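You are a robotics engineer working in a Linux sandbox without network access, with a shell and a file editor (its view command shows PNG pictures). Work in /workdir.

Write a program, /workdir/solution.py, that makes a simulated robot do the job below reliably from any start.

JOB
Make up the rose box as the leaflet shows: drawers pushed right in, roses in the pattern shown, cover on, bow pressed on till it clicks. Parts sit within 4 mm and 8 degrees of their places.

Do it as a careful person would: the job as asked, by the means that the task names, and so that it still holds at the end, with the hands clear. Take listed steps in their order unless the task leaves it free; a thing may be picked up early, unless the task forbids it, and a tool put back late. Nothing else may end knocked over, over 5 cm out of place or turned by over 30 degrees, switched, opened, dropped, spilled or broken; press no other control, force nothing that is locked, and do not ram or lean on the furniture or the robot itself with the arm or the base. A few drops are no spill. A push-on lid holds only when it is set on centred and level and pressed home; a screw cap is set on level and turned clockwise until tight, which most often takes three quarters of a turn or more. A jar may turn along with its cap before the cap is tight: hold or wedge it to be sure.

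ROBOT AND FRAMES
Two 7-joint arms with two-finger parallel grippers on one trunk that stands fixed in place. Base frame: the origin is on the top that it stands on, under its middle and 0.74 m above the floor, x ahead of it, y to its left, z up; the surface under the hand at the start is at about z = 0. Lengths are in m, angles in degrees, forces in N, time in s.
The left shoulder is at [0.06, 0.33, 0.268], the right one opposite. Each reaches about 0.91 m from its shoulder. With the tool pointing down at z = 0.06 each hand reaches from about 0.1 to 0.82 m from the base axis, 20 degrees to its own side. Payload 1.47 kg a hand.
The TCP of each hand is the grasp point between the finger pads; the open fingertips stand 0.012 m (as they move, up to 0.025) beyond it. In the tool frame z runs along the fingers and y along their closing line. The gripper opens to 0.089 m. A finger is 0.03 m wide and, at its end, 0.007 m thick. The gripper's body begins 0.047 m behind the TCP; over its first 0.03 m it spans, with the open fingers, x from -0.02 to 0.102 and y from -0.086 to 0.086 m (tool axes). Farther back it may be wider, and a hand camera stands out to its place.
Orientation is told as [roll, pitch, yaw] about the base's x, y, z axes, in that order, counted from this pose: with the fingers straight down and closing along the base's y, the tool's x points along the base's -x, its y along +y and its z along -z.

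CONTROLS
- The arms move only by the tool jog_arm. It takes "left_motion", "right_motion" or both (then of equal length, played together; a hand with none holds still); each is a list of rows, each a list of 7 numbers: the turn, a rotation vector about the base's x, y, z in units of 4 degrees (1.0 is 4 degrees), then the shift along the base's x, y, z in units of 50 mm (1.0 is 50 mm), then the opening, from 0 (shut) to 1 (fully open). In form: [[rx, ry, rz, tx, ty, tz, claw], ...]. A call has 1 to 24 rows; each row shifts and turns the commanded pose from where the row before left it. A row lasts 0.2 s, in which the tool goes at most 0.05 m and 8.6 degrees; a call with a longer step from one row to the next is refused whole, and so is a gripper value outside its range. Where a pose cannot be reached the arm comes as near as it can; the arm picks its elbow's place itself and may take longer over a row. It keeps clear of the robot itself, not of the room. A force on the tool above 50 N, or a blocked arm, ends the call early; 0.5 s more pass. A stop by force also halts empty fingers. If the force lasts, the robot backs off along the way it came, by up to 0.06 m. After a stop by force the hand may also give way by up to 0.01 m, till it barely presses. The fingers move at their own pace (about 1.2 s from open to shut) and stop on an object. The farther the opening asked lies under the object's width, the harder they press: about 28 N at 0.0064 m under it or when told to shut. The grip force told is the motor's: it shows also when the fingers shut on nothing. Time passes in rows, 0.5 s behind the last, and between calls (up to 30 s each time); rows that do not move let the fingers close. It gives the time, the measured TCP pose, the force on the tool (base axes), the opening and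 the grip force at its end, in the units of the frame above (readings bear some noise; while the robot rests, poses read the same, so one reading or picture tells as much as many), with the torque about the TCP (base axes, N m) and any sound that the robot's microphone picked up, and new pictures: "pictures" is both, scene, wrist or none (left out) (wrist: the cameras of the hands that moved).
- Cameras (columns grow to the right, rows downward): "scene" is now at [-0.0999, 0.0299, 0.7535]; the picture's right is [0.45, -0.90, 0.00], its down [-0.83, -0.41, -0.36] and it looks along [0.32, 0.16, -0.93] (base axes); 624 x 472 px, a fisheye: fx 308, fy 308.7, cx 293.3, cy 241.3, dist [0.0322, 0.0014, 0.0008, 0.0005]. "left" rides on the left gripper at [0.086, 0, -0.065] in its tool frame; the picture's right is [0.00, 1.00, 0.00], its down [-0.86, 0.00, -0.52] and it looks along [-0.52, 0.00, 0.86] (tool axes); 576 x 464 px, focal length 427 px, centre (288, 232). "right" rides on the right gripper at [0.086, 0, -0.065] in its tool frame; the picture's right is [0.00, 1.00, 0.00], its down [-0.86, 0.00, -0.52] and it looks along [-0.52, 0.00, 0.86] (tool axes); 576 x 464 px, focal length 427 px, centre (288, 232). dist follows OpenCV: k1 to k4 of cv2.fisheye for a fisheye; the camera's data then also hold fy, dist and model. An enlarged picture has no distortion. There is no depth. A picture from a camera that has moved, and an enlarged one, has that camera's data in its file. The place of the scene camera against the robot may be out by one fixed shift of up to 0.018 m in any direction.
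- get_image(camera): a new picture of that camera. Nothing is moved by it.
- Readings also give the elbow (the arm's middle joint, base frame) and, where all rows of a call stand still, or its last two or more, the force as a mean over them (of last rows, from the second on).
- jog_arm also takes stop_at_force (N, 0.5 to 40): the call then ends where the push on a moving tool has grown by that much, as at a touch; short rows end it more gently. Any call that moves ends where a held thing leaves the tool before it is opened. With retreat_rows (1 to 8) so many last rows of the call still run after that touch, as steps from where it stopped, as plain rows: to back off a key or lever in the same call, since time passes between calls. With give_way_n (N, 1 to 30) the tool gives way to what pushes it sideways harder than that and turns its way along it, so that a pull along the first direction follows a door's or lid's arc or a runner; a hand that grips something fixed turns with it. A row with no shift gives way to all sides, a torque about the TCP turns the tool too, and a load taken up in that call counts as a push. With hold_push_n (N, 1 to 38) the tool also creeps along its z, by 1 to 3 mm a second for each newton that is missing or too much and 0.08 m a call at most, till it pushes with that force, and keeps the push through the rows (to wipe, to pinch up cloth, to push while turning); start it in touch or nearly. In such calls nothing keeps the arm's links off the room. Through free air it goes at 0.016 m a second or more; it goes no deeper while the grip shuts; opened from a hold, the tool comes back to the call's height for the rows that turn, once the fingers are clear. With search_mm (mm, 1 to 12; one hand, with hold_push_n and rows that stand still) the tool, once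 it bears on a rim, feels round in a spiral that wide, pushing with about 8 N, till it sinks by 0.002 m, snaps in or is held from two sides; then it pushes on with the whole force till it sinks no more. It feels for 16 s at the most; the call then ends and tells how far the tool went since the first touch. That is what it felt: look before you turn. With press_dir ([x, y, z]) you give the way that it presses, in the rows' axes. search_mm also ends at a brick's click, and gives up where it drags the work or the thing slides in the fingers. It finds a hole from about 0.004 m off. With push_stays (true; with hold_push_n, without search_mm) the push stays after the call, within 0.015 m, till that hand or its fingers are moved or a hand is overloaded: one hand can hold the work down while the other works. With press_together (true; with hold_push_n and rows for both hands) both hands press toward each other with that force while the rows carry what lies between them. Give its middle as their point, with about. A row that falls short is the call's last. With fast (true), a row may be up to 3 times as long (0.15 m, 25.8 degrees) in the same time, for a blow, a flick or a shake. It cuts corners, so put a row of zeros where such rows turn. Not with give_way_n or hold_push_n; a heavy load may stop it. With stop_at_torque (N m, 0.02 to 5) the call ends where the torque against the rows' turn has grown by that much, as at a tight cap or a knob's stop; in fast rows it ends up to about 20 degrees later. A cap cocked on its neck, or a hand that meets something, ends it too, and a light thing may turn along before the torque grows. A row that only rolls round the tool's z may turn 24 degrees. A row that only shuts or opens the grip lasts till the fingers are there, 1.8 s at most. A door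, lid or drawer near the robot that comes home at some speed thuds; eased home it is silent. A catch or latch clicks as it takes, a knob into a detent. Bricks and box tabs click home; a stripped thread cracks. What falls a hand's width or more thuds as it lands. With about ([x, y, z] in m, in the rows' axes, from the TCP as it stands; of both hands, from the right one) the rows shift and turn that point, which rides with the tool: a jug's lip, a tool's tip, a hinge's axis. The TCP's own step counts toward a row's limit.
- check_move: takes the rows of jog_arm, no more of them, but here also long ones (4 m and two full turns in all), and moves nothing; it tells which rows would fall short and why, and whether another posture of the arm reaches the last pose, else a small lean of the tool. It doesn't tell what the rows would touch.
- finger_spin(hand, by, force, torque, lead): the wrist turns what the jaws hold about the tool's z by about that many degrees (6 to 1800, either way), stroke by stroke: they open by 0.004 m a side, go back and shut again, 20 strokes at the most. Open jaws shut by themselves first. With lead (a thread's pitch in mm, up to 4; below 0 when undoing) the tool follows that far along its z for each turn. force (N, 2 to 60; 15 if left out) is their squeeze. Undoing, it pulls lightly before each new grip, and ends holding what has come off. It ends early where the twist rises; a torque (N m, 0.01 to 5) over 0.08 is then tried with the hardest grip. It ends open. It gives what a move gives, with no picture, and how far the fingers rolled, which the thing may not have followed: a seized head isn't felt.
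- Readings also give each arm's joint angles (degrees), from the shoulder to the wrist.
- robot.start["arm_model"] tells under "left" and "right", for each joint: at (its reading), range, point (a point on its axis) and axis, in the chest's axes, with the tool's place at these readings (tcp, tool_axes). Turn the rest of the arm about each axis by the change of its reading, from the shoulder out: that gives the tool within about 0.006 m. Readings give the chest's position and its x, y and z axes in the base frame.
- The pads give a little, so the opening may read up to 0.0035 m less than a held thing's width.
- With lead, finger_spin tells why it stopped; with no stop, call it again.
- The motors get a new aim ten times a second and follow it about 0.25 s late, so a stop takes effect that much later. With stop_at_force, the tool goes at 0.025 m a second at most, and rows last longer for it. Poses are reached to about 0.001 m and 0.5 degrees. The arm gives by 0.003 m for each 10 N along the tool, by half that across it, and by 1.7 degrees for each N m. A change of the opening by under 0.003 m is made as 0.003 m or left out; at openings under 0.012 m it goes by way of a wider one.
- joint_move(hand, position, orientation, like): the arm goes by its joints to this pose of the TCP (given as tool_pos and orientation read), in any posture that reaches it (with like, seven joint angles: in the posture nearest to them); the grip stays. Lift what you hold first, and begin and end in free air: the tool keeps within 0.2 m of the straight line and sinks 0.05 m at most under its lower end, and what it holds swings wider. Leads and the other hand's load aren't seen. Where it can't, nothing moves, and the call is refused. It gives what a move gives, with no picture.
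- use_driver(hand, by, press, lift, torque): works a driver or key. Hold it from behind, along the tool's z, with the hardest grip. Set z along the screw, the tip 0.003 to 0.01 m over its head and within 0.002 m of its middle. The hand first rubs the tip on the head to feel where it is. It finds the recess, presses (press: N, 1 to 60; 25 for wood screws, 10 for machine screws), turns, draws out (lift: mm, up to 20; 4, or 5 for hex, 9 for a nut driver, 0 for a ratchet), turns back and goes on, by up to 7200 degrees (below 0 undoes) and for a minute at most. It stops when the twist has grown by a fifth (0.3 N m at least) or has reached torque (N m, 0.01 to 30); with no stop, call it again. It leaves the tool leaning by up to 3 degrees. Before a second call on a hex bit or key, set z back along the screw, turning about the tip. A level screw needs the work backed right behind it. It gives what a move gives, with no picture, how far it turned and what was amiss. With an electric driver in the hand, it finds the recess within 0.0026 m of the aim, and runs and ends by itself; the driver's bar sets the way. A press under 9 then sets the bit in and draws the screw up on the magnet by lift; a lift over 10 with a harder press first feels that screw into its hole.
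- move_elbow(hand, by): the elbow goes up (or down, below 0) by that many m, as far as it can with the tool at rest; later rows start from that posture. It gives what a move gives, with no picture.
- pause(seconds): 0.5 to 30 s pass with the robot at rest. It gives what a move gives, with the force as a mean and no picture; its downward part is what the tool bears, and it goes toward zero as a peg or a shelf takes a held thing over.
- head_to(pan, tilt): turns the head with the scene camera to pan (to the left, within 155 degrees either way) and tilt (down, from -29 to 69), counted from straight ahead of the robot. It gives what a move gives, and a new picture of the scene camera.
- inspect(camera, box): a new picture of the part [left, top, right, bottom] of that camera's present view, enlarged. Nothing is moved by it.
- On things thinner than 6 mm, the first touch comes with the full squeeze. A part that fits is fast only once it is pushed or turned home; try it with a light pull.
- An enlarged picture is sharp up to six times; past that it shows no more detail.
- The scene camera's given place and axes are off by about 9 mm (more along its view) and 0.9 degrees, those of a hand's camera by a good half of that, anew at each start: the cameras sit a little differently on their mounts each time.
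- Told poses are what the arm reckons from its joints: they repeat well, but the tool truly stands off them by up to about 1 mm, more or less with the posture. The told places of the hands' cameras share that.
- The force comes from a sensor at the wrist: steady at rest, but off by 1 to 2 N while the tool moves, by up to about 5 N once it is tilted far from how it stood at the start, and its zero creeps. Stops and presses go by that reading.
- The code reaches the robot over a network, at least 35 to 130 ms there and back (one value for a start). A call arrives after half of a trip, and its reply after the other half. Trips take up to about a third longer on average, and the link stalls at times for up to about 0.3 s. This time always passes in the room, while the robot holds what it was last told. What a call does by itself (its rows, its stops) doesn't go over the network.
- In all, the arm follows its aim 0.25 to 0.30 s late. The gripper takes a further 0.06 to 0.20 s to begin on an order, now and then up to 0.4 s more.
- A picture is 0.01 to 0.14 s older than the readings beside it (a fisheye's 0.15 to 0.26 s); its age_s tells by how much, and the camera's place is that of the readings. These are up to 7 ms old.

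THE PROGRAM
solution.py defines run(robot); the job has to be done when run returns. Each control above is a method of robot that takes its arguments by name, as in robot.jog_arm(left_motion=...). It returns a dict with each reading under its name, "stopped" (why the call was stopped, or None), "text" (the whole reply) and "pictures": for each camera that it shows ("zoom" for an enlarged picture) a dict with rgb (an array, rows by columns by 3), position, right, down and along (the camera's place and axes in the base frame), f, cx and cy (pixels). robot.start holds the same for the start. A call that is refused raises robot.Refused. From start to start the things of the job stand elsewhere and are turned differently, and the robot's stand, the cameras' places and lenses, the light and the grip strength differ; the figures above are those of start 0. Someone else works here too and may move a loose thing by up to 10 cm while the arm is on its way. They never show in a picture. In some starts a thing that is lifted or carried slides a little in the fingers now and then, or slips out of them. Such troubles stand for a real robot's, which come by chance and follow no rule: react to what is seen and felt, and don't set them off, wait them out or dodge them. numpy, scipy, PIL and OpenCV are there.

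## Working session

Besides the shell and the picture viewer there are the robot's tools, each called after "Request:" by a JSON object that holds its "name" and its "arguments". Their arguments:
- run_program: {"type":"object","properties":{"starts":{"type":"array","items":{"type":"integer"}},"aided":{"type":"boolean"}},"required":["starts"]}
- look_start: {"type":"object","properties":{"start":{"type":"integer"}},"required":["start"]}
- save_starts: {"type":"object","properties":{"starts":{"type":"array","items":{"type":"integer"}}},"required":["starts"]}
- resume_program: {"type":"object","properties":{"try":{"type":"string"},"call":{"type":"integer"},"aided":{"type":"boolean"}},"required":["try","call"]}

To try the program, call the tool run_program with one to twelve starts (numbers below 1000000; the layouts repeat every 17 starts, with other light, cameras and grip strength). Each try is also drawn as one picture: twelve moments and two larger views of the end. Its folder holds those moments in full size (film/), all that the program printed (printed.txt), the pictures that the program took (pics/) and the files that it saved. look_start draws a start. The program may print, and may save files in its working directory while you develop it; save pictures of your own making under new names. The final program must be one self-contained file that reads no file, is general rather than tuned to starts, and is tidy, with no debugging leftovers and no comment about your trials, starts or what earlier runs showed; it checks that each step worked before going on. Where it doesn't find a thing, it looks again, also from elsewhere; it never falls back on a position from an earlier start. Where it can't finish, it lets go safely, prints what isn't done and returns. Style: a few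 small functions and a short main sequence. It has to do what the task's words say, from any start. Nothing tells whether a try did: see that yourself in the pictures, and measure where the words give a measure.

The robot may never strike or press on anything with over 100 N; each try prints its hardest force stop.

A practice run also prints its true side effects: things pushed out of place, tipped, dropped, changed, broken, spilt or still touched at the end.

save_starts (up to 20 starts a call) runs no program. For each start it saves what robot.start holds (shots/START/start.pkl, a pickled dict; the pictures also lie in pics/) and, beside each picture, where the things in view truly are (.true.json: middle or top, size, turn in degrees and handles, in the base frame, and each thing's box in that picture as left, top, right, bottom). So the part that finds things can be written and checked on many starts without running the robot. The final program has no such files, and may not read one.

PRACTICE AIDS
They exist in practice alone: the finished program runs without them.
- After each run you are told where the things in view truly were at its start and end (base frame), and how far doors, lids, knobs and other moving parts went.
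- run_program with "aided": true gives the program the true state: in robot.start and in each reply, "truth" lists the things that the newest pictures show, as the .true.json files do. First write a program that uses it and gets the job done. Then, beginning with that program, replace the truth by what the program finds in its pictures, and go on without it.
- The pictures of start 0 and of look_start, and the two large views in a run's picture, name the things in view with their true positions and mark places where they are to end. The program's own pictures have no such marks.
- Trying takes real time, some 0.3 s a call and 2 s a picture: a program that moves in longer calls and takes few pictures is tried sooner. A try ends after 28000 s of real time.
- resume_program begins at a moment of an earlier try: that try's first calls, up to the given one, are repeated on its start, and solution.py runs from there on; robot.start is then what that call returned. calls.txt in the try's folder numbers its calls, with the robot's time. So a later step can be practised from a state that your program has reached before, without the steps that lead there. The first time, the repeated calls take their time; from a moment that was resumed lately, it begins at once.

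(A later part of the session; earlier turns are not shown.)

View /workdir/tmp/a.png

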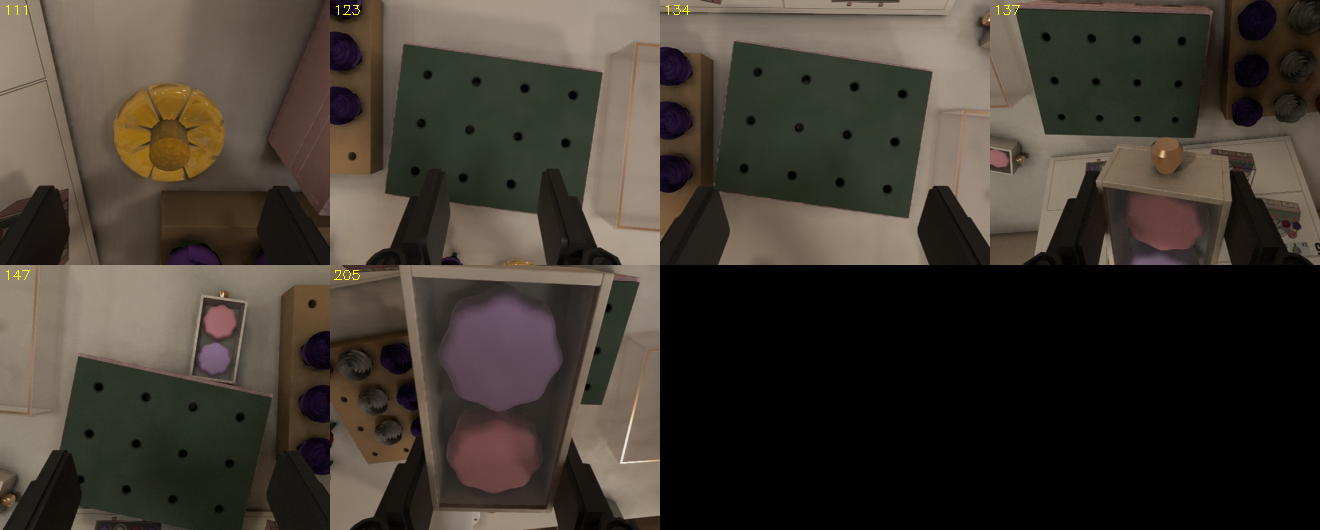

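```bash
cd /workdir && ls && wc -l src/* && cat src/00_head.py src/10_geometry.py
```

```text
dev
pics
runs
shots
solution.py
src
start0
tmp
   55 src/00_head.py
  165 src/10_geometry.py
  141 src/15_camera.py
  303 src/16_things.py
   77 src/17_table.py
  344 src/20_arm.py
  218 src/30_survey.py
  259 src/40_handling.py
  240 src/50_fitting.py
  111 src/60_room.py
  101 src/90_main.py
 2014 total
"""Make up the rose box: drawers in, roses in the leaflet's pattern, cover on, bow clicked on.

Lengths are in metres and angles in degrees. A thing's yaw turns its own axes about the base's z;
the box has its long side along its own x and its drawer slots toward its own -y.
"""
from collections import Counter
from copy import copy
from dataclasses import dataclass, field, replace
from functools import lru_cache
from heapq import heappop, heappush
from itertools import islice, product

import cv2
import numpy as np
from scipy import ndimage, optimize
from scipy.spatial.transform import Rotation

# The leaflet's pattern from above, back row first, with the drawers toward the viewer.
PATTERN = [["red", "white", "purple", "red"],
           ["white", "purple", "red", "white"],
           ["purple", "red", "white", "purple"]]

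# The parts.
BOX_HALF, FOAM_HALF, RIM_Z, FOAM_Z = np.array([0.106, 0.081]), np.array([0.102, 0.077]), 0.066, 0.074
HOLES = np.array([[x, y, FOAM_Z] for y in (0.05, 0, -0.05) for x in (-0.075, -0.025, 0.025, 0.075)])
SLOTS_X = (-0.05, 0.05)
DRAWER_HALF, DRAWER_Z, KNOB = np.array([0.028, 0.05]), 0.029, 0.013
HEAD_RADIUS, HEAD_TO_TOP, HEAD_TO_TIP = 0.02, 0.0165, 0.046
COVER_Z, PEG_Z, BOW_RADIUS, BOW_Z = 0.0535, 0.074, 0.036, 0.03
RACK_HALF, RACK_Z, STEM = np.array([0.08, 0.109]), 0.034, 0.027

# The sixteen seats in the box: what goes there, and where in the box's axes. The roses' are numbered as the holes.
SEATS = [(colour, hole + [0, 0, HEAD_TO_TIP - STEM]) for colour, hole in zip(sum(PATTERN, []), HOLES)]
SEATS += [("drawer", (x, DRAWER_HALF[1] - BOX_HALF[1], 0.003)) for x in SLOTS_X]
SEATS += [("cover", (0, 0, RIM_Z)), ("bow", (0, 0, RIM_Z + COVER_Z))]
COVER, BOW = 14, 15
STAGES = {"drawers": (12, 13), "back row": range(4), "middle row": range(4, 8), "front row": range(8, 12),
          "cover": (COVER,), "bow": (BOW,)}

# The robot.
SHOULDER = {"left": np.array([0.06, 0.33, 0.268]), "right": np.array([0.06, -0.33, 0.268])}
JOINT_SIGN = {"left": np.array([-1, 1, -1, 1, -1, 1, -1]), "right": np.ones(7)}
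JOINT_RANGE = np.array([[-135, -100, -105, 3, -110, -45, -170], [135, 112, 105, 177, 110, 165, 170]])  # as used
UPPER_ARM, FOREARM = np.array([0.0525, 0, 0.293]), np.array([-0.0775, 0, 0.3425])
WRIST = np.array([-0.076, 0, 0.2468])
CAMERA_PLACE, CAMERA_TILT = np.array([0.086, 0, -0.065]), 31.0
FULL_GAP, FINGER_HALF = 0.0888, 0.015
LEAST_ROOM = 0.485  # that the shoulders need to each side; no wall stands nearer
WORST_COST = 9.0  # moves that cost more are not made
UP = np.array([0, 0, 1.0])
MIDDLE = np.array([0.33, 0.18, 0])  # of the part of the table that is searched


class Trouble(Exception):
    """A step did not work out."""


# ---------------------------------------------------------------- geometry

def norm(v):
    return np.linalg.norm(v, axis=-1)


def unit(v):
    return v / np.maximum(norm(v), 1e-12)[..., None]


def wrap(angle, period=360):
    return (angle + period / 2) % period - period / 2


def heading(v):
    return np.degrees(np.arctan2(v[1], v[0]))


def at_height(point, z):
    return np.array([point[0], point[1], z])


def turn(axes, *angles):
    """Rotation matrices from Euler angles, each a number or an array."""
    angles = np.stack(np.broadcast_arrays(*angles), -1)
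    matrices = Rotation.from_euler(axes, angles.reshape(-1, len(axes)), degrees=True).as_matrix()
    return matrices.reshape(angles.shape[:-1] + (3, 3))


def turning(direction, other):
    """The least turn that takes one direction to another."""
    return Rotation.align_vectors(other, direction)[0].as_matrix()


def tool_axes(yaw, lean=0.0):
    """Fingers down, camera opposite to yaw; a positive lean moves the hand's body toward yaw."""
    return turn("ZY", yaw, lean) @ np.diag([-1.0, 1, -1])


def lattice(half, step):
    """Points that fill a rectangle round the origin, its edges included."""
    xs, ys = (np.linspace(-h, h, int(np.ceil(2 * h / step)) + 1) for h in half)
    return np.array([[x, y, 0] for x in xs for y in ys])


def forward(side, joints):
    """Elbow, wrist, TCP and tool axes for rows of joint angles."""
    q = np.atleast_2d(joints) * JOINT_SIGN[side]
    upper = turn("ZYZ", *q[:, :3].T)
    fore = upper @ turn("Y", q[:, 3])
    last = fore @ turn("ZY", *q[:, 4:6].T)
    elbow = SHOULDER[side] + upper @ UPPER_ARM
    wrist = elbow + fore @ FOREARM
    return elbow, wrist, wrist + last @ WRIST, last @ turn("Z", q[:, 6] + 180)


def inverse(side, pos, axes):
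    """Rows of joint angles that reach a pose: closed form, for each of many angles of the last joint."""
    roll = np.repeat(np.arange(-170, 171, 2.0), 2)
    last = axes @ turn("Z", 180 - roll)
    span = pos - last @ WRIST - SHOULDER[side]
    bend = (norm(span) ** 2 - norm(UPPER_ARM) ** 2 - norm(FOREARM) ** 2) / (2 * norm(UPPER_ARM) * norm(FOREARM))
    elbow = np.degrees(np.arccos(bend.clip(-1, 1)) + np.arctan2(*UPPER_ARM[::2]) - np.arctan2(*FOREARM[::2]))
    slant = np.degrees(np.arctan2(*(UPPER_ARM + turn("Y", elbow) @ FOREARM).T[::2]))
    along, hinge = unit(span), last[:, :, 1]
    share = (along * hinge).sum(1)
    across = hinge - share[:, None] * along
    cos = -share / np.tan(np.radians(elbow - slant)) / np.maximum(norm(across), 1e-9)
    sin = np.resize([1, -1], len(roll)) * np.sqrt((1 - cos ** 2).clip(0))
    inward = unit(cos[:, None] * unit(across) + sin[:, None] * np.cross(along, unit(across)))
    upper = np.stack([inward, np.cross(along, inward), along], -1) @ turn("Y", -slant)
    rest = (upper @ turn("Y", elbow)).transpose(0, 2, 1) @ last
    q = np.degrees([np.arctan2(upper[:, 1, 2], upper[:, 0, 2]), np.arccos(upper[:, 2, 2].clip(-1, 1)),
                    np.arctan2(upper[:, 2, 1], -upper[:, 2, 0]), np.radians(elbow),
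                    np.arctan2(-rest[:, 0, 1], rest[:, 1, 1]), np.arctan2(-rest[:, 2, 0], rest[:, 2, 2]),
                    np.radians(roll)]).T[(abs(bend) < 1) & (abs(cos) < 1)]
    q = wrap(np.r_[q, q * [1, -1, 1, 1, 1, 1, 1] + [180, 0, 180, 0, 0, 0, 0]] * JOINT_SIGN[side])
    return q[((q > JOINT_RANGE[0]) & (q < JOINT_RANGE[1])).all(1)]


def follow(side, joints, pos, axes):
    """The postures on the straight way to a pose, if the joints turn as little as they can."""
    way = [joints]
    for steps_left in (5, 4, 3, 2, 1):
        _, _, places, frames = forward(side, way[-1] + np.r_[np.zeros((1, 7)), 0.01 * np.eye(7)])
        places, frames = np.r_[places, [pos]], np.r_[frames, [axes]]
        changes = np.c_[places - places[0], Rotation.from_matrix(frames @ frames[0].T).as_rotvec()]
        way.append(way[-1] + 0.01 * np.linalg.pinv(changes[1:8].T) @ changes[8] / steps_left)
    return np.array(way)


def finger_reach(gap):
    """How far the fingertips stand beyond the TCP."""
    return np.sqrt(0.055 ** 2 - (gap / 2 - 0.009) ** 2) - 0.03


@lru_cache
def hand_balls(gap):
    """The hand as balls (x, y, z, radius) in its tool axes."""
    tip = finger_reach(gap)
    balls = [(0, 0, -0.068, 0.021), (-0.038, 0, -0.1, 0.024), (0.06, 0, -0.11, 0.012),
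             (0, 0, -0.175, 0.044), (0, 0, -0.25, 0.055)]
    for s in (-1, 1):
        balls += [(x, s * (gap / 2 + 0.003), tip - 0.003, 0.003) for x in (-0.012, 0, 0.012)]
        balls += [(x, s * (gap / 2 + 0.006), tip - 0.022, 0.006) for x in (-0.009, 0.009)]
        balls += [(0, s * (gap / 2 + 0.012), tip - 0.048, 0.015), (0, s * (gap / 2 + 0.03), -0.055, 0.017),
                  (0, s * 0.03, -0.068, 0.021), (0, s * 0.018, -0.115, 0.038), (0.092, s * 0.008, -0.085, 0.02)]
    return np.array(balls)


def placed(balls, pos, axes):
    """Balls given in tool axes, in the base frame (for one pose or for rows of poses)."""
    centres = np.expand_dims(pos, -2) + balls[:, :3] @ np.swapaxes(axes, -1, -2)
    return np.concatenate([centres, np.broadcast_to(balls[:, 3:], centres.shape[:-1] + (1,))], -1)


def arm_balls(side, joints):
    """Upper arm (first four), forearm and wrist as a chain of balls, for rows of joint angles."""
    q = np.atleast_2d(joints) * JOINT_SIGN[side]
    upper = turn("ZYZ", *q[:, :3].T)
    shoulder = placed(np.array([[0, 0, 0, 0.06], [0, -0.07, 0, 0.06]]), SHOULDER[side], turn("Z", q[:, 0]))
    middle = placed(np.array([[0, 0, 0.16, 0.06], [*UPPER_ARM, 0.07]]), SHOULDER[side], upper)
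    fore = np.array([[0, 0.088, 0, 0.05], [-0.07, 0.08, 0.09, 0.05], [-0.0775, 0, 0.13, 0.06],
                     [-0.0775, 0, 0.24, 0.06], [*FOREARM, 0.075]])
    return np.concatenate([shoulder, middle, placed(fore, middle[:, 1, :3], upper @ turn("Y", q[:, 3]))], 1)


def ball_gaps(a, b):
    """Least distance between two sets of balls (the leading axes broadcast)."""
    a, b = a[..., :, None, :], b[..., None, :, :]
    return (norm(a[..., :3] - b[..., :3]) - a[..., 3] - b[..., 3]).min((-1, -2))


@dataclass(eq=False)
class Block:
    """A solid: a cuboid with half sizes, grown by a radius."""
    centre: np.ndarray
    half: tuple
    axes: np.ndarray = field(default_factory=lambda: np.eye(3))
    radius: float = 0.0

    def distance(self, points):
        out = abs((points - self.centre) @ self.axes) - self.half
        return norm(out.clip(0)) + out.max(-1).clip(None, 0) - self.radius

    def corners(self):
        """Balls whose hull is the solid's part above the table."""
        points = self.centre + np.array(list(product((-1, 1), repeat=3))) * self.half @ self.axes.T
        return np.c_[points[:, :2], points[:, 2].clip(0), np.full(8, self.radius)]


def clearance(balls, solids):
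    """Distance of each ball to the nearest of the solids."""
    gaps = [solid.distance(balls[..., :3]) for solid in solids]
    return np.min(gaps + [np.ones(balls.shape[:-1])], axis=0) - balls[..., 3]


STAND = [Block(np.array([0, 0, 0.4]), (0.015, 0.015, 0.4), radius=0.015),
         Block(np.array([0, 0, 0]), (0, 0, 0), radius=0.058),
         Block(np.array([0.035, 0, 0.07]), (0.05, 0.03, 0.03))]
STAND += [Block(at_height(shoulder, z), (0, 0, z), radius=radius)
          for shoulder in SHOULDER.values() for z, radius in ((0, 0.068), (0.13, 0.056))]
BEHIND = Block(np.array([-1, 0, 0]), (0.97, 0, 2), radius=0.09)  # the hands stay away from the mast and what is behind it
```

```bash
cd /workdir && cat src/40_handling.py
```

```text
# ---------------------------------------------------------------- taking and putting down

@dataclass
class Grip:
    """How things of a kind are held."""
    point: tuple  # between the fingers' ends, in the thing's axes
    depth: float  # of that point beyond the TCP
    wide: float  # the gap that clears the thing
    tight: float  # the gap that is asked for to hold it
    width: tuple  # least and most of the gap that holds it
    lift: float  # the height that frees it from where it stands
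    spins: range  # turns about its own z that leave it the same


GRIPS = {
    "drawer": Grip((0, -0.033, 0.017), 0.016, 0.071, 0.044, (0.05, 0.06), 0.05, range(1)),
    "cover": Grip((0, 0, 0.064), 0.018, 0.04, 0.004, (0.008, 0.018), 0.07, range(0, 360, 180)),
    "bow": Grip((0, 0, 0.019), 0.018, 0.045, 0.008, (0.013, 0.032), 0.04, range(0, 360, 30)),
    **dict.fromkeys(COLOURS, Grip((0, 0, 0), 0.02, 0.047, 0.0266, (0.0288, 0.039), 0.055, range(0, 360, 15))),
}


def lean(axes):
    return np.degrees(np.arccos(np.clip(-axes[2, 2], -1, 1)))


def grip_pose(thing, axes):
    grip = GRIPS[thing.kind]
    return thing.place(grip.point) - grip.depth * axes[:, 2], axes


def holds(thing):
    """The ways in which a thing can lie in the hand, each with a cost; the cheapest first."""
    if thing.is_rose:
        nods = (0, -15, 15, -30, 30) if thing.tilt < 10 else range(-150, 151, 10)
        angles = [(0.02 * abs(nod) + 0.6 * (nod > 0), 0, nod) for nod in nods]
    else:
        yaws = {"drawer": (90, -90), "cover": range(0, 180, 30), "bow": [0]}[thing.kind]
        nods = (0, 12, -12, 24, -24) if thing.kind == "drawer" else (0, 14, -14)
        angles = [(0.06 * abs(nod), yaw, nod) for nod, yaw in product(nods, yaws)]
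    model = Thing(thing.kind, np.zeros(3))
    return [(cost, model.seen_from(*grip_pose(model, tool_axes(yaw, nod)))) for cost, yaw, nod in sorted(angles)]


def tool_pose(held, goal):
    """Where the tool is when what it holds is at a goal."""
    axes = goal.axes @ held.axes.T
    return goal.pos - axes @ held.pos, axes


def tool_poses(held, goal, slope=0.2):
    """The same for each spin that leaves the thing as it is, as far as the fingers point down and close about level."""
    poses = (tool_pose(held, replace(goal, axes=goal.axes @ turn("Z", spin))) for spin in GRIPS[goal.kind].spins)
    return [(pos, axes) for pos, axes in poses if lean(axes) < 68 and abs(axes[2, 1]) < slope]


def looking_down(axes):
    """The tool's axes, or upright ones if its camera would look along the table."""
    return axes if axes[2, 0] > -0.1 else tool_axes(heading(-axes[:, 0]))


def skews(thing):
    """Turns of the hand off a square grip, each with a cost; the shutting fingers then turn the thing along."""
    if thing.kind == "drawer":
        return [(0.15 * abs(roll), thing.axes @ turn("Y", roll) @ thing.axes.T) for roll in (0, 12, -12)]
    return [(0.06 * abs(yaw), turn("Z", yaw)) for yaw in ((0, 12, -12, 24, -24) if 45 < thing.tilt < 145 else [0])]


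def take_moves(arm, held, thing):
    grip, moves = GRIPS[thing.kind], []
    target, distance = {"cover": (thing.pos + 0.05 * UP, 0.3), "drawer": (thing.pos + 0.02 * UP, 0.22)}.get(
        thing.kind, (thing.place(grip.point), 0.2))
    for (_, square_axes), (cost, skew) in product(tool_poses(held, thing, 0.2 + 0.32 * (thing.tilt > 45)), skews(thing)):
        pos, axes = grip_pose(thing, skew @ square_axes)
        cost += 0.03 * max(lean(axes) - 45, 0) + 4 * abs(square_axes[2, 1])
        poses = [aimed(looking_down(axes), target, distance), (pos + 0.04 * UP, axes), (pos, axes)]
        moves.append(Move(arm, poses, cost, grip.wide, lift=grip.lift + 0.04))
    return moves


def put_moves(arm, held, goal):
    grip = GRIPS[goal.kind]
    return [Move(arm, [(pos + (grip.lift + 0.04) * UP, axes), (pos + 0.012 * UP, axes), (pos, axes)], 0, grip.wide, held)
            for pos, axes in tool_poses(held, goal)]


@dataclass
class Plan:
    """An arm takes a thing so that it lies in the hand in a way that suits a goal."""
    cost: float
    arm: Arm
    thing: Thing
    held: Thing
    goal: object


def plans(arms, thing, goals, moves_to, ignore=()):
    """Plans to take a thing to one of the goals, where moves_to(arm, held, goal) are the moves that put it there."""
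    ignore = [thing, *ignore]
    for (cost, held), arm in product(holds(thing), sorted(arms, key=lambda arm: norm(thing.pos - SHOULDER[arm.side]))):
        taking = best_move(take_moves(arm, held, thing), ignore) if any(moves_to(arm, held, goal) for goal in goals) else None
        for goal in goals if taking else ():
            putting = best_move(moves_to(arm, held, goal), ignore)
            if putting:
                yield Plan(cost + taking.cost + putting.cost, arm, thing, held, goal)


def good_plan(options, enough=2.2):
    """The first of the plans that is cheap enough, a bar that drops with each one; else the cheapest, or None."""
    best = None
    for count, option in enumerate(options):
        best = option if best is None or option.cost < best.cost else best
        if best.cost < enough + 0.3 * count:
            break
    return best


def hover(plan):
    """Brings the open fingers just above a thing, looking twice on the way; gives the thing as it is seen."""
    arm, thing, table = plan.arm, plan.thing, plan.arm.table
    move = begin(take_moves(arm, plan.held, thing), [thing])
    if not move:
        raise Trouble(f"there is no way to a {NAMES[thing.kind]}")
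    arm.set_gap(FULL_GAP)
    seen = sight(table, [arm.view()], thing)
    if seen and seen.kind == thing.kind and norm((seen.pos - thing.pos)[:2]) < 0.015:
        swivel = wrap(seen.yaw - thing.yaw, 180) * (thing.kind == "drawer" or 10 < thing.tilt < 150)
        pos, axes = grip_pose(seen, turn("Z", swivel) @ move.poses[-1][1])
        arm.go(pos + 0.04 * UP, axes)
        close = search([arm.view()], [replace(seen, kind="peg") if seen.kind == "cover" else seen], 0.02, 0.0012)[0]
        _say('hover', _err(seen), (close.pos - seen.pos).round(4), round(close.score, 2))
        if close.score > 0.2 and norm(close.pos - seen.pos) < 0.008:
            return table.update(thing, seen.moved((close.pos - seen.pos) * (0.5 if axes[2, 0] > -0.3 else 0)))
    raise Trouble(f"a {NAMES[thing.kind]} is not where it was")


def take(plan):
    """Takes a thing and lifts it; tells if it did, as the thing may turn out to lie otherwise."""
    arm, grip, thing = plan.arm, GRIPS[plan.thing.kind], hover(plan)
    pos, axes = grip_pose(thing, arm.axes)
    if thing.axes[:, 2] @ plan.thing.axes[:, 2] < 0.9:
        arm.go(arm.pos + 0.05 * UP)
        return False
    arm.set_gap(grip.wide)
    if arm.feel(pos, axes, force=4, expected=0.004) and arm.pos[2] > pos[2] + 0.004:
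        raise Trouble(f"the fingers met something above a {NAMES[thing.kind]}")
    if not grip.width[0] < arm.set_gap(grip.tight) < grip.width[1]:
        arm.set_gap(grip.wide)
        raise Trouble(f"the fingers missed a {NAMES[thing.kind]}")
    arm.table.things.remove(thing)
    axes = arm.axes.T @ thing.axes
    axes = plan.held.axes if thing.kind == "drawer" else turning(axes[:, 2], axes[:, 2] * [1, 0, 1]) @ axes
    point = (thing.place(grip.point) - arm.pos) @ arm.axes * [1, 0, 1]
    arm.held = replace(thing, pos=point - axes @ grip.point, axes=axes)
    arm.go(arm.pos + grip.lift * UP, step=0.012)
    arm.go(arm.pos + 0.04 * UP)
    return True


def put_down(arm, goal):
    """Sets what the hand holds on the table."""
    move = begin(put_moves(arm, arm.held, goal))
    if not move:
        raise Trouble(f"there is no way to put the {NAMES[goal.kind]} down")
    pos, axes = move.poses[-1]
    if arm.feel(pos - 0.004 * UP, axes) and arm.pos[2] > pos[2] + 0.012:
        raise Trouble(f"the place for the {NAMES[goal.kind]} is not free")
    arm.release(GRIPS[goal.kind].wide)
    arm.table.things.append(goal)
    arm.go(arm.pos + 0.09 * UP, step=0.015)


def resting_poses(thing, upright=False):
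    """How a thing can rest on the table, at the origin. A rose lies; stood upright, it may fall over."""
    if thing.is_rose:
        return [Thing(thing.kind, HEAD_TO_TIP * UP)] * upright + [
            Thing(thing.kind, 0.019 * UP, turn("ZY", way, 80)) for way in range(0, 360, 45)]
    yaws = {"drawer": range(0, 360, 45), "cover": (0, 45, 90, 135, thing.yaw), "bow": [0]}[thing.kind]
    return [Thing(thing.kind, np.zeros(3)).turned(yaw) for yaw in yaws]


def spots(table, thing, models, near):
    """Poses for a thing on bare table, well apart from each other; roomy ones near a point first."""
    places = lattice((0.25, 0.6), 0.02) + [0.36, 0.05, 0]
    options = []
    for model in models:
        room = table.free_room(placed(model.balls(), places, np.eye(3)), [thing])
        costs = 4 * norm(places - near) + 50 * (0.04 - room).clip(0) + 3 * (room < 0.008)
        options += [(cost, model.moved(place)) for cost, place in zip(costs[room > 0.003], places[room > 0.003])]
    given = []
    for _, spot in sorted(options, key=lambda option: option[0]):
        if all(norm(spot.pos - other.pos) > 0.07 or abs(spot.axes - other.axes).max() > 0.9 for other in given):
            given.append(spot)
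            yield spot


def set_aside(bench, thing, arms, worst=np.inf):
    """Moves a thing to a bare spot from which it can be taken to its seat; tells if it could, at less than a cost."""
    table = bench.table
    seats = [number for number in table.box.open_seats(range(len(SEATS))) if SEATS[number][0] == thing.kind][:1]
    for spot in islice(spots(table, thing, resting_poses(thing), at_height(thing.pos + table.box.pos, 0) / 2), 24):
        plan = good_plan(plans(arms, thing, [spot], put_moves))
        onward = plan and good_plan(plans(bench.arms, spot, seats, seat_moves, [thing]), 4)
        if plan and (table.reserved and worst == np.inf or onward and plan.cost + onward.cost < worst + 1):
            _say('set aside', _err(thing), plan.arm.side, spot.pos.round(2), round(plan.cost, 1), onward and round(onward.cost, 1))
            if take(plan):
                put_down(plan.arm, spot)
            return True
    return False


def unload(arm):
    """Puts what the hand holds on a bare spot."""
    thing = arm.load
    models = [model for model in resting_poses(thing, upright=True) if tool_poses(arm.held, model)]
    for spot in islice(spots(arm.table, thing, models, at_height(arm.table.box.pos, 0)), 60):
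        if best_move(put_moves(arm, arm.held, spot)):
            return put_down(arm, spot)
    raise Trouble(f"there is no room to put the {NAMES[thing.kind]} down")


def nudge_moves(table, arms, thing, shift):
    """Moves that bring shut fingers down beside a thing and push it along."""
    way, balls = unit(shift), thing.balls()
    behind = ((balls[:, :3] - thing.pos) @ way - balls[:, 3]).min()
    start = at_height(thing.pos, table.floor(thing.pos) + 0.012) + (behind - 0.024) * way
    for arm, yaw, nod in product(arms, range(0, 360, 90), (0, 15, -15, 30, -30)):
        axes = tool_axes(heading(way) + yaw, nod)
        tips = (start + 0.1 * UP, start, start + shift + 0.012 * way)
        yield Move(arm, [(tip - 0.022 * axes[:, 2], axes) for tip in tips], 0.02 * abs(nod) + 0.5 * (yaw % 180 == 0), 0)


def nudge(bench, thing):
    """Pushes a thing that can't be taken toward where it can; it has to be looked for anew then."""
    table, arms, balls, options = bench.table, bench.free_arms, thing.balls(), []
    solids = table.solids([thing])
    for angle, length in product(range(0, 360, 90 if thing.kind == "drawer" else 30), (0.04, 0.08, 0.12)):
        shift = turn("Z", thing.yaw + angle) @ [length, 0, 0]
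        way = placed(balls, shift * np.linspace(0, 1, 7)[:, None], np.eye(3))
        gaps, room = clearance(way, solids).min(1), table.free_room(way[-1], [thing])
        if gaps.min() > min(gaps[0], 0.003) - 0.003 and room > -0.002:
            options.append((8 * length + 40 * (0.05 - room).clip(0), shift))
    shifts = (shift for _, shift in sorted(options, key=lambda option: option[0]))
    shifts = list(islice((shift for shift in shifts if best_move(nudge_moves(table, arms, thing, shift), [thing])), 6))
    if not shifts:
        raise Trouble(f"a {NAMES[thing.kind]} is out of reach")
    goals = ((shift, thing.moved(shift)) for shift in shifts)
    shift = next((shift for shift, goal in goals if good_plan(plans(arms, goal, [goal], put_moves, [thing]), 9)), shifts[0])
    _say('nudge', _err(thing), shift.round(3), len(shifts))
    move = begin(nudge_moves(table, arms, thing, shift), [thing])
    if move:
        arm, (start, axes), (end, _) = move.arm, *move.poses[1:]
        arm.set_gap(0)
        if not arm.feel(start, axes):
            arm.feel(end, axes, force=6)
            table.update(thing, thing.moved(shift))
    raise Trouble(f"a {NAMES[thing.kind]} had to be pushed to where it can be taken")
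```

```bash
cd /workdir && cat src/20_arm.py
```

```text
# ---------------------------------------------------------------- arms

@dataclass(eq=False)
class Move:
    """A way to do a step: the arm travels to the first pose and jogs through the others."""
    arm: "Arm"
    poses: list
    cost: float = 0.0
    gap: float = FULL_GAP
    held: Thing = None  # what the hand holds, in its tool axes
    lift: float = 0.0  # by which the arm goes up from the last pose, if it doesn't go back the way it came
    postures: np.ndarray = None


def hand_with(gap, held):
    return np.r_[hand_balls(gap), held.balls()] if held else hand_balls(gap)


def closeness(move, solids):
    """A cost for bringing the hand, and what it holds on the way to the last pose, near to things."""
    hands = [hand_with(move.gap, move.held)] * max(len(move.poses) - 1, 1) + [hand_balls(move.gap)]
    balls = np.concatenate([placed(hand, *pose) for hand, pose in zip(hands, move.poses)])
    gaps = np.minimum(clearance(balls, solids), balls[:, 2] - balls[:, 3] + 0.003)
    cost = 25 * (0.008 - gaps).clip(0).sum() + 300 * (-gaps).clip(0).sum() + move.arm.table.clutter_cost(balls)
    return cost if gaps.min() > -0.003 else np.inf


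def likeness(move, other):
    """Whether two moves end in much the same pose of the same arm."""
    (pos, axes), (other_pos, other_axes) = move.poses[-1], other.poses[-1]
    return move.arm is other.arm and norm(pos - other_pos) < 0.02 and abs(axes - other_axes).max() < 0.4


def ranked(moves, ignore=()):
    """Those of the moves that can be made, the cheapest first in closeness to things and in posture."""
    moves = [move for move in moves if all(norm(pos - SHOULDER[move.arm.side]) < 0.88 for pos, _ in move.poses)]
    solids = moves[0].arm.table.solids(ignore) if moves else []
    for move in moves:
        move.cost += closeness(move, solids) + 0.1 * (1 - move.arm.axes[:, 0] @ move.poses[0][1][:, 0])
        move.cost += 2.5 * sum(likeness(move, failed) for failed in move.arm.table.failed)
    waiting, ready = sorted((move for move in moves if move.cost < WORST_COST), key=lambda move: move.cost), []
    while waiting or ready:
        if waiting and not (ready and ready[0].cost < waiting[0].cost + 0.6):
            move = waiting.pop(0)
            move.cost += move.arm.choose_postures(move, solids)
            ready = sorted(ready + [move] * int(move.cost < WORST_COST), key=lambda move: move.cost)
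        else:
            yield ready.pop(0)


def best_move(moves, ignore=()):
    return next(ranked(moves, ignore), None)


class Arm:
    """One arm with its hand and its camera."""

    def __init__(self, side, robot, readings, table):
        self.side, self.robot, self.readings, self.table = side, robot, readings, table
        self.other = None
        self.asked_gap, self.held = FULL_GAP, None
        self.home, self.resting = None, False
        self.camera = Camera()

    pos = property(lambda self: np.array(self.readings[self.side + "_tool_pos"]))
    axes = property(lambda self: turn("xyz", *self.readings[self.side + "_orientation"]) @ tool_axes(0))
    joints = property(lambda self: np.array(self.readings[self.side + "_joint angles"]))
    gap = property(lambda self: self.readings[self.side + "_finger_gap"])
    load = property(lambda self: self.held.carried(self.pos, self.axes))

    def call(self, control, **arguments):
        """Uses a control; tells why it was stopped, if it was."""
        self.readings.update(getattr(self.robot, control)(**arguments))
        self.resting = False
        for arm in (self, self.other):
            if arm.held and arm.gap < arm.asked_gap + 0.0018:
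                kind, arm.held = arm.held.kind, None
                raise Trouble(f"the {arm.side} hand has lost hold of the {NAMES[kind]}")
        return self.readings["stopped"]

    def nears_wall(self, pos, axes):
        """Whether the elbow, which the robot places itself in a jog, would drift against a wall."""
        gaps = clearance(arm_balls(self.side, follow(self.side, self.joints, pos, axes))[:, 3:], self.table.walls).min(1)
        return gaps.min() < min(gaps[0] - 0.002, 0)

    def jog(self, pos=None, axes=None, step=0.03, rows=1, **options):
        """Goes straight to a pose; tells why it was stopped, if it was."""
        pos, axes = self.pos if pos is None else pos, self.axes if axes is None else axes
        if self.nears_wall(pos, axes):
            raise Trouble(f"the {self.side} elbow would come too near to a wall")
        shift, spin = pos - self.pos, Rotation.from_matrix(axes @ self.axes.T).as_rotvec(degrees=True)
        count = int(np.ceil(max(rows, norm(shift) / step, norm(spin) / 6)))
        row = [float(v) for v in (*spin / count / 4, *shift / count / 0.05, self.asked_gap / FULL_GAP)]
        for done in range(0, count, 24):
            stopped = self.call("jog_arm", **{self.side + "_motion": [row] * min(24, count - done)}, **options)
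            if stopped:
                return stopped
        return None

    def go(self, pos, axes=None, step=0.03):
        """Goes a short way to a pose through free air; by the joints, where the elbow has to be kept off a wall."""
        axes = self.axes if axes is None else axes
        if self.nears_wall(pos, axes):
            choices = inverse(self.side, pos, axes)
            choices = choices[clearance(arm_balls(self.side, choices)[:, 3:], self.table.walls).min(1) > 0]
            if len(choices) and self.swing(choices[norm(choices - self.joints).argmin()], pos, axes):
                return
        for _ in range(2):
            stopped = self.jog(pos, axes, step)
            if norm(self.pos - pos) < 0.004:
                return
            if stopped and "left the tool" not in stopped:
                break
        raise Trouble(f"the {self.side} arm was held up")

    def feel(self, pos, axes=None, force=3.0, step=0.005, expected=0.008):
        """Goes slowly toward a pose; tells whether it touched something.

        Farther from the pose than a touch is expected, it takes two stops at one place to count as one.
        """
        for attempt in range(4):
            before = self.pos
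            if not self.jog(pos, axes, step, stop_at_force=force):
                return False
            if "blocked" in self.readings["stopped"]:
                raise Trouble(f"the {self.side} arm was held up")
            if norm(self.pos - pos) < expected or attempt and norm(self.pos - before) < 0.003:
                break
        return True

    def set_gap(self, gap):
        """Asks the fingers for a gap and gives the one that they reach."""
        if abs(gap - self.asked_gap) > 1e-4:
            self.asked_gap = gap
            self.jog()
        return self.gap

    def lowest(self):
        """The height of the fingers' lowest point."""
        balls = placed(hand_balls(self.gap), self.pos, self.axes)
        return (balls[:, 2] - balls[:, 3]).min()

    def release(self, gap):
        thing, self.held = self.load, None
        self.set_gap(gap)
        return thing

    def hide_in(self, view):
        """Marks the arm and what it holds as not seen."""
        own = view.camera is self.camera
        model = hand_balls(self.gap)
        hand = placed(model, self.pos, self.axes)
        chain = np.r_[[[*SHOULDER[self.side][:2], 0, 0.06]], arm_balls(self.side, self.joints)[0], hand[[4, 3, 0]]]
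        for link in range(4 if own else len(chain) - 1):
            view.hide(chain[link:link + 2])
        for side in (-1, 1):
            view.hide(hand[(side * model[:, 1] > 0) & (model[:, 0] < 0.05) & (model[:, 2] > -0.06)])
        if self.held and not (own and (self.held.is_rose or self.held.kind == "cover")):
            view.hide(self.load.balls() + [0, 0, 0, 0.004])

    def view(self):
        view = View(self.camera, self.robot.get_image(camera=self.side)["pictures"][self.side])
        hide_robot(view, (self, self.other))
        return view

    def balls(self, joints):
        hand = placed(hand_with(self.gap, self.held), *forward(self.side, joints)[2:])
        return np.r_[arm_balls(self.side, joints)[0], hand[0]]

    def link_gaps(self, joints, solids, other_joints):
        """For rows of joint angles: the least room between the links and the room or the robot."""
        links = arm_balls(self.side, joints)
        hand = hand_balls(FULL_GAP)
        hand = placed(hand[hand[:, 3] > 0.014], *forward(self.side, joints)[2:])
        return np.min([clearance(links[:, 3:], solids).min(1), (links[:, 3:, 2] - links[:, 3:, 3]).min(1) - 0.03,
                       ball_gaps(np.concatenate([links, hand], 1), self.other.balls(other_joints)) - 0.03,
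                       ball_gaps(hand, links[:, :4]) - 0.008, ball_gaps(links[:, -1:], links[:, :3]) + 0.02,
                       ball_gaps(hand, links[:, 6:8]) - 0.012, clearance(hand, [BEHIND]).min(1)], axis=0)

    def posture_cost(self, joints, solids):
        gaps = self.link_gaps(joints, solids, self.other.home.postures[0] if self.other.home else self.other.joints)
        limit = np.minimum(joints - JOINT_RANGE[0], JOINT_RANGE[1] - joints).min(1)
        elbow = forward(self.side, joints)[0]
        return (np.where(gaps < 0, np.inf, 25 * (0.04 - gaps).clip(0)) + 0.12 * (15 - limit).clip(0)
                + 4 * (0.57 - elbow[:, 2]) + 0.004 * abs(joints[:, [2, 4]]).sum(1) + 0.04 * (55 - joints[:, 3]).clip(0))

    def choose_postures(self, move, solids):
        """Ranks the postures to begin a move in, and gives the cost of the best.

        In a jog the robot picks the posture itself, taken here as the nearest one. Where that one is not clear,
        another can be had at a cost, except on the way to the last pose.
        """
        stops, (pos, axes) = [], move.poses[-1]
        for pose in [(pos + move.lift * UP, axes)] * bool(move.lift) + move.poses[::-1]:
            choices = inverse(self.side, *pose)
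            if not len(choices):
                return np.inf
            stops.insert(0, (choices, self.posture_cost(choices, solids)))
        first, cost = joints, _ = stops[0]
        for number, (choices, costs) in enumerate(stops[1:] + ([] if move.lift else stops[-2::-1]), 2):
            steps = norm(joints[:, None] - choices[None])
            costs = costs + 0.03 * (steps - 60).clip(0) + 2 * (steps > steps.min(1, keepdims=True))
            picks = (steps + 1000 * (np.isinf(costs) & (number != len(move.poses)))).argmin(1)
            cost, joints = np.maximum(cost, costs[np.arange(len(picks)), picks]), choices[picks]
        cost = cost + 0.001 * abs(first - self.joints).sum(1)
        order = np.argsort(cost)
        move.postures = first[order[cost[order] < cost.min() + 1]][:18:3]
        return cost.min()

    def margins(self, joints):
        """For rows of joint angles: by how much the hand and the links keep more than their distance from things."""
        solids = self.table.solids()
        hand = placed(hand_with(self.gap, self.held), *forward(self.side, joints)[2:])
        return np.array([clearance(hand, solids).min(1) - 0.02, hand[..., 2].min(1) - 0.13,
                         self.link_gaps(joints, solids, self.other.joints) - 0.01])

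    def way_is_clear(self, start, end):
        """Whether a move by the joints stays near the straight line, and no nearer to things than at its ends."""
        joints = np.linspace(start, end, 17)
        pos = forward(self.side, joints)[2]
        off_line = norm(pos[:, None] - np.linspace(pos[0], pos[-1], 17)).min(1).max()
        if off_line > 0.18 or pos[:, 2].min() < pos[[0, -1], 2].min() - 0.04:
            return False
        margins = self.margins(joints)
        return (margins.min(1) > margins[:, [0, -1]].min(1).clip(None, 0) - 0.004).all()

    def swing(self, joints, pos, axes):
        """A move by the joints; tells whether the robot made it, and in that posture."""
        orientation = Rotation.from_matrix(axes @ tool_axes(0)).as_euler("xyz", degrees=True)
        try:
            if self.call("joint_move", hand=self.side, position=pos.tolist(),
                         orientation=orientation.tolist(), like=joints.tolist()):
                raise Trouble(f"the {self.side} arm was held up")
        except self.robot.Refused:
            return False
        return norm(np.subtract(*forward(self.side, [joints, self.joints])[0])) < 0.04

    def vias(self, goal):
        """Postures that may lead round things: above here and above the goal, high ones, and some in between."""
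        vias, ends = [], np.array([self.joints, goal])
        for joints, pos, axes in zip(ends, *forward(self.side, ends)[2:]):
            above = inverse(self.side, pos + 0.1 * UP, axes)
            vias += list(above[np.argsort(norm(above - joints))[:1]])
        turns = [heading(pos - SHOULDER[self.side]) * JOINT_SIGN[self.side][0] for pos in forward(self.side, ends)[2]]
        for (lean, bend), base, roll in product(((-15, 110), (5, 75)), (np.mean(turns), *turns, 0), ends[:, 6]):
            vias.append([base, lean, 0, bend, 0, 180 - lean - bend, roll])
        between = np.linspace(*ends, 60) + np.random.default_rng(0).normal([0, -5, 0, -15, 0, 15, 0], 18, (60, 7))
        vias = np.vstack([vias, between.clip(*JOINT_RANGE)])
        return vias[(self.margins(vias).T >= self.margins(ends).min(1).clip(None, 0)).all(1)]

    def route(self, goals, barred):
        """The postures along a short and clear way to one of the goals, none of them barred; empty if there is none."""
        nodes = np.vstack([self.joints, goals, self.vias(goals[0])])
        lengths = norm((nodes[:, None] - nodes[None]) * [1, 1, 1, 1, 1, 1, 0.4]) + 40
        ahead = np.r_[0, 3 * np.arange(len(goals)), lengths[len(goals) + 1:, 1:len(goals) + 1].min(1)]
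        done = {i for i, node in enumerate(nodes) if i and any(abs(node - posture).max() < 3 for posture in barred)}
        queue, checks = [(0.0, [0])], 0
        while queue and checks < 500:
            cost, way = heappop(queue)
            last = way[-1]
            if last in done:
                continue
            checks += 1
            if last == 0 or self.way_is_clear(*nodes[way[-2:]]):
                if 0 < last <= len(goals):
                    return list(nodes[way[1:]])
                done.add(last)
                for node in set(range(len(nodes))) - done:
                    heappush(queue, (cost - ahead[last] + lengths[last, node] + ahead[node], way + [node]))
        return []

    def travel(self, move):
        """Takes the arm through free air to the first pose of a move; tells whether it got there."""
        barred = []
        while len(barred) < 4:
            way = self.route(move.postures, barred)
            poses = [[part[0] for part in forward(self.side, via)[2:]] for via in way[:-1]] + move.poses[:1]
            refused = next((joints for joints, pose in zip(way, poses) if not self.swing(joints, *pose)), None)
            if refused is None:
                return bool(way)
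            barred.append(refused)
        return False

    def rise(self, height):
        if self.pos[2] < height - 0.002:
            above = at_height(self.pos, height)
            if self.nears_wall(above, self.axes):
                return self.go(above)
            self.jog(above, step=0.01, stop_at_force=15)

    def choose_home(self):
        """Picks a place to rest: high, to the arm's own side and away from the box."""
        outward = -JOINT_SIGN[self.side][0]
        options = []
        for angle, spin in product(range(-15, 91, 15), (45, 90)):
            pos = at_height(SHOULDER[self.side], 0.41) + turn("Z", outward * angle) @ [0.41, 0, 0]
            near = max(0, 0.6 - norm(pos[:2] - self.table.box.pos[:2])) if self.table.box else 0
            cost = 8 * near + abs(angle - (0 if self.side == "left" else 30)) / 60
            options.append(Move(self, [(pos, tool_axes(outward * (angle + spin)))], cost, self.gap, self.held))
        self.home, self.resting = best_move(options) or self.home, False

    def rest(self):
        if not self.resting and not self.travel(self.home):
            raise Trouble(f"the {self.side} arm finds no way to its rest")
        self.resting = True


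def hide_robot(view, arms):
    for arm in arms:
        arm.hide_in(view)
    for solid in STAND[:3]:
        view.hide(solid.corners())


def begin(moves, ignore=()):
    """Takes an arm to the first pose of the best move that it finds a way to; gives that move, or None."""
    for move in islice(ranked(moves, ignore), 4):
        move.arm.other.rest()
        move.arm.table.move = move
        if move.arm.travel(move):
            return move
        move.arm.table.failed.append(move)
    return None


def aimed(axes, target, distance, slant=CAMERA_TILT):
    """The tool's pose in which its camera sees the target, at that slant to the fingers."""
    return target - axes @ (CAMERA_PLACE + distance * turn("Y", -slant)[:, 2]), axes


def look_moves(arms, target, distance, elevations=(88, 72, 59), yaws=range(0, 360, 30)):
    """Moves that point a free hand's camera at a target."""
    for arm, elevation, yaw in product(arms, elevations, yaws):
        if not arm.held:
            pose = aimed(tool_axes(yaw, elevation - 90 + CAMERA_TILT), target, distance)
            yield Move(arm, [pose], 0.03 * abs(elevation - elevations[0]) + 0.3 * arm.resting)


def look(moves):
    """The picture from the best of some moves, or None if none can be made."""
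    move = begin(moves)
    return move and move.arm.view()
```

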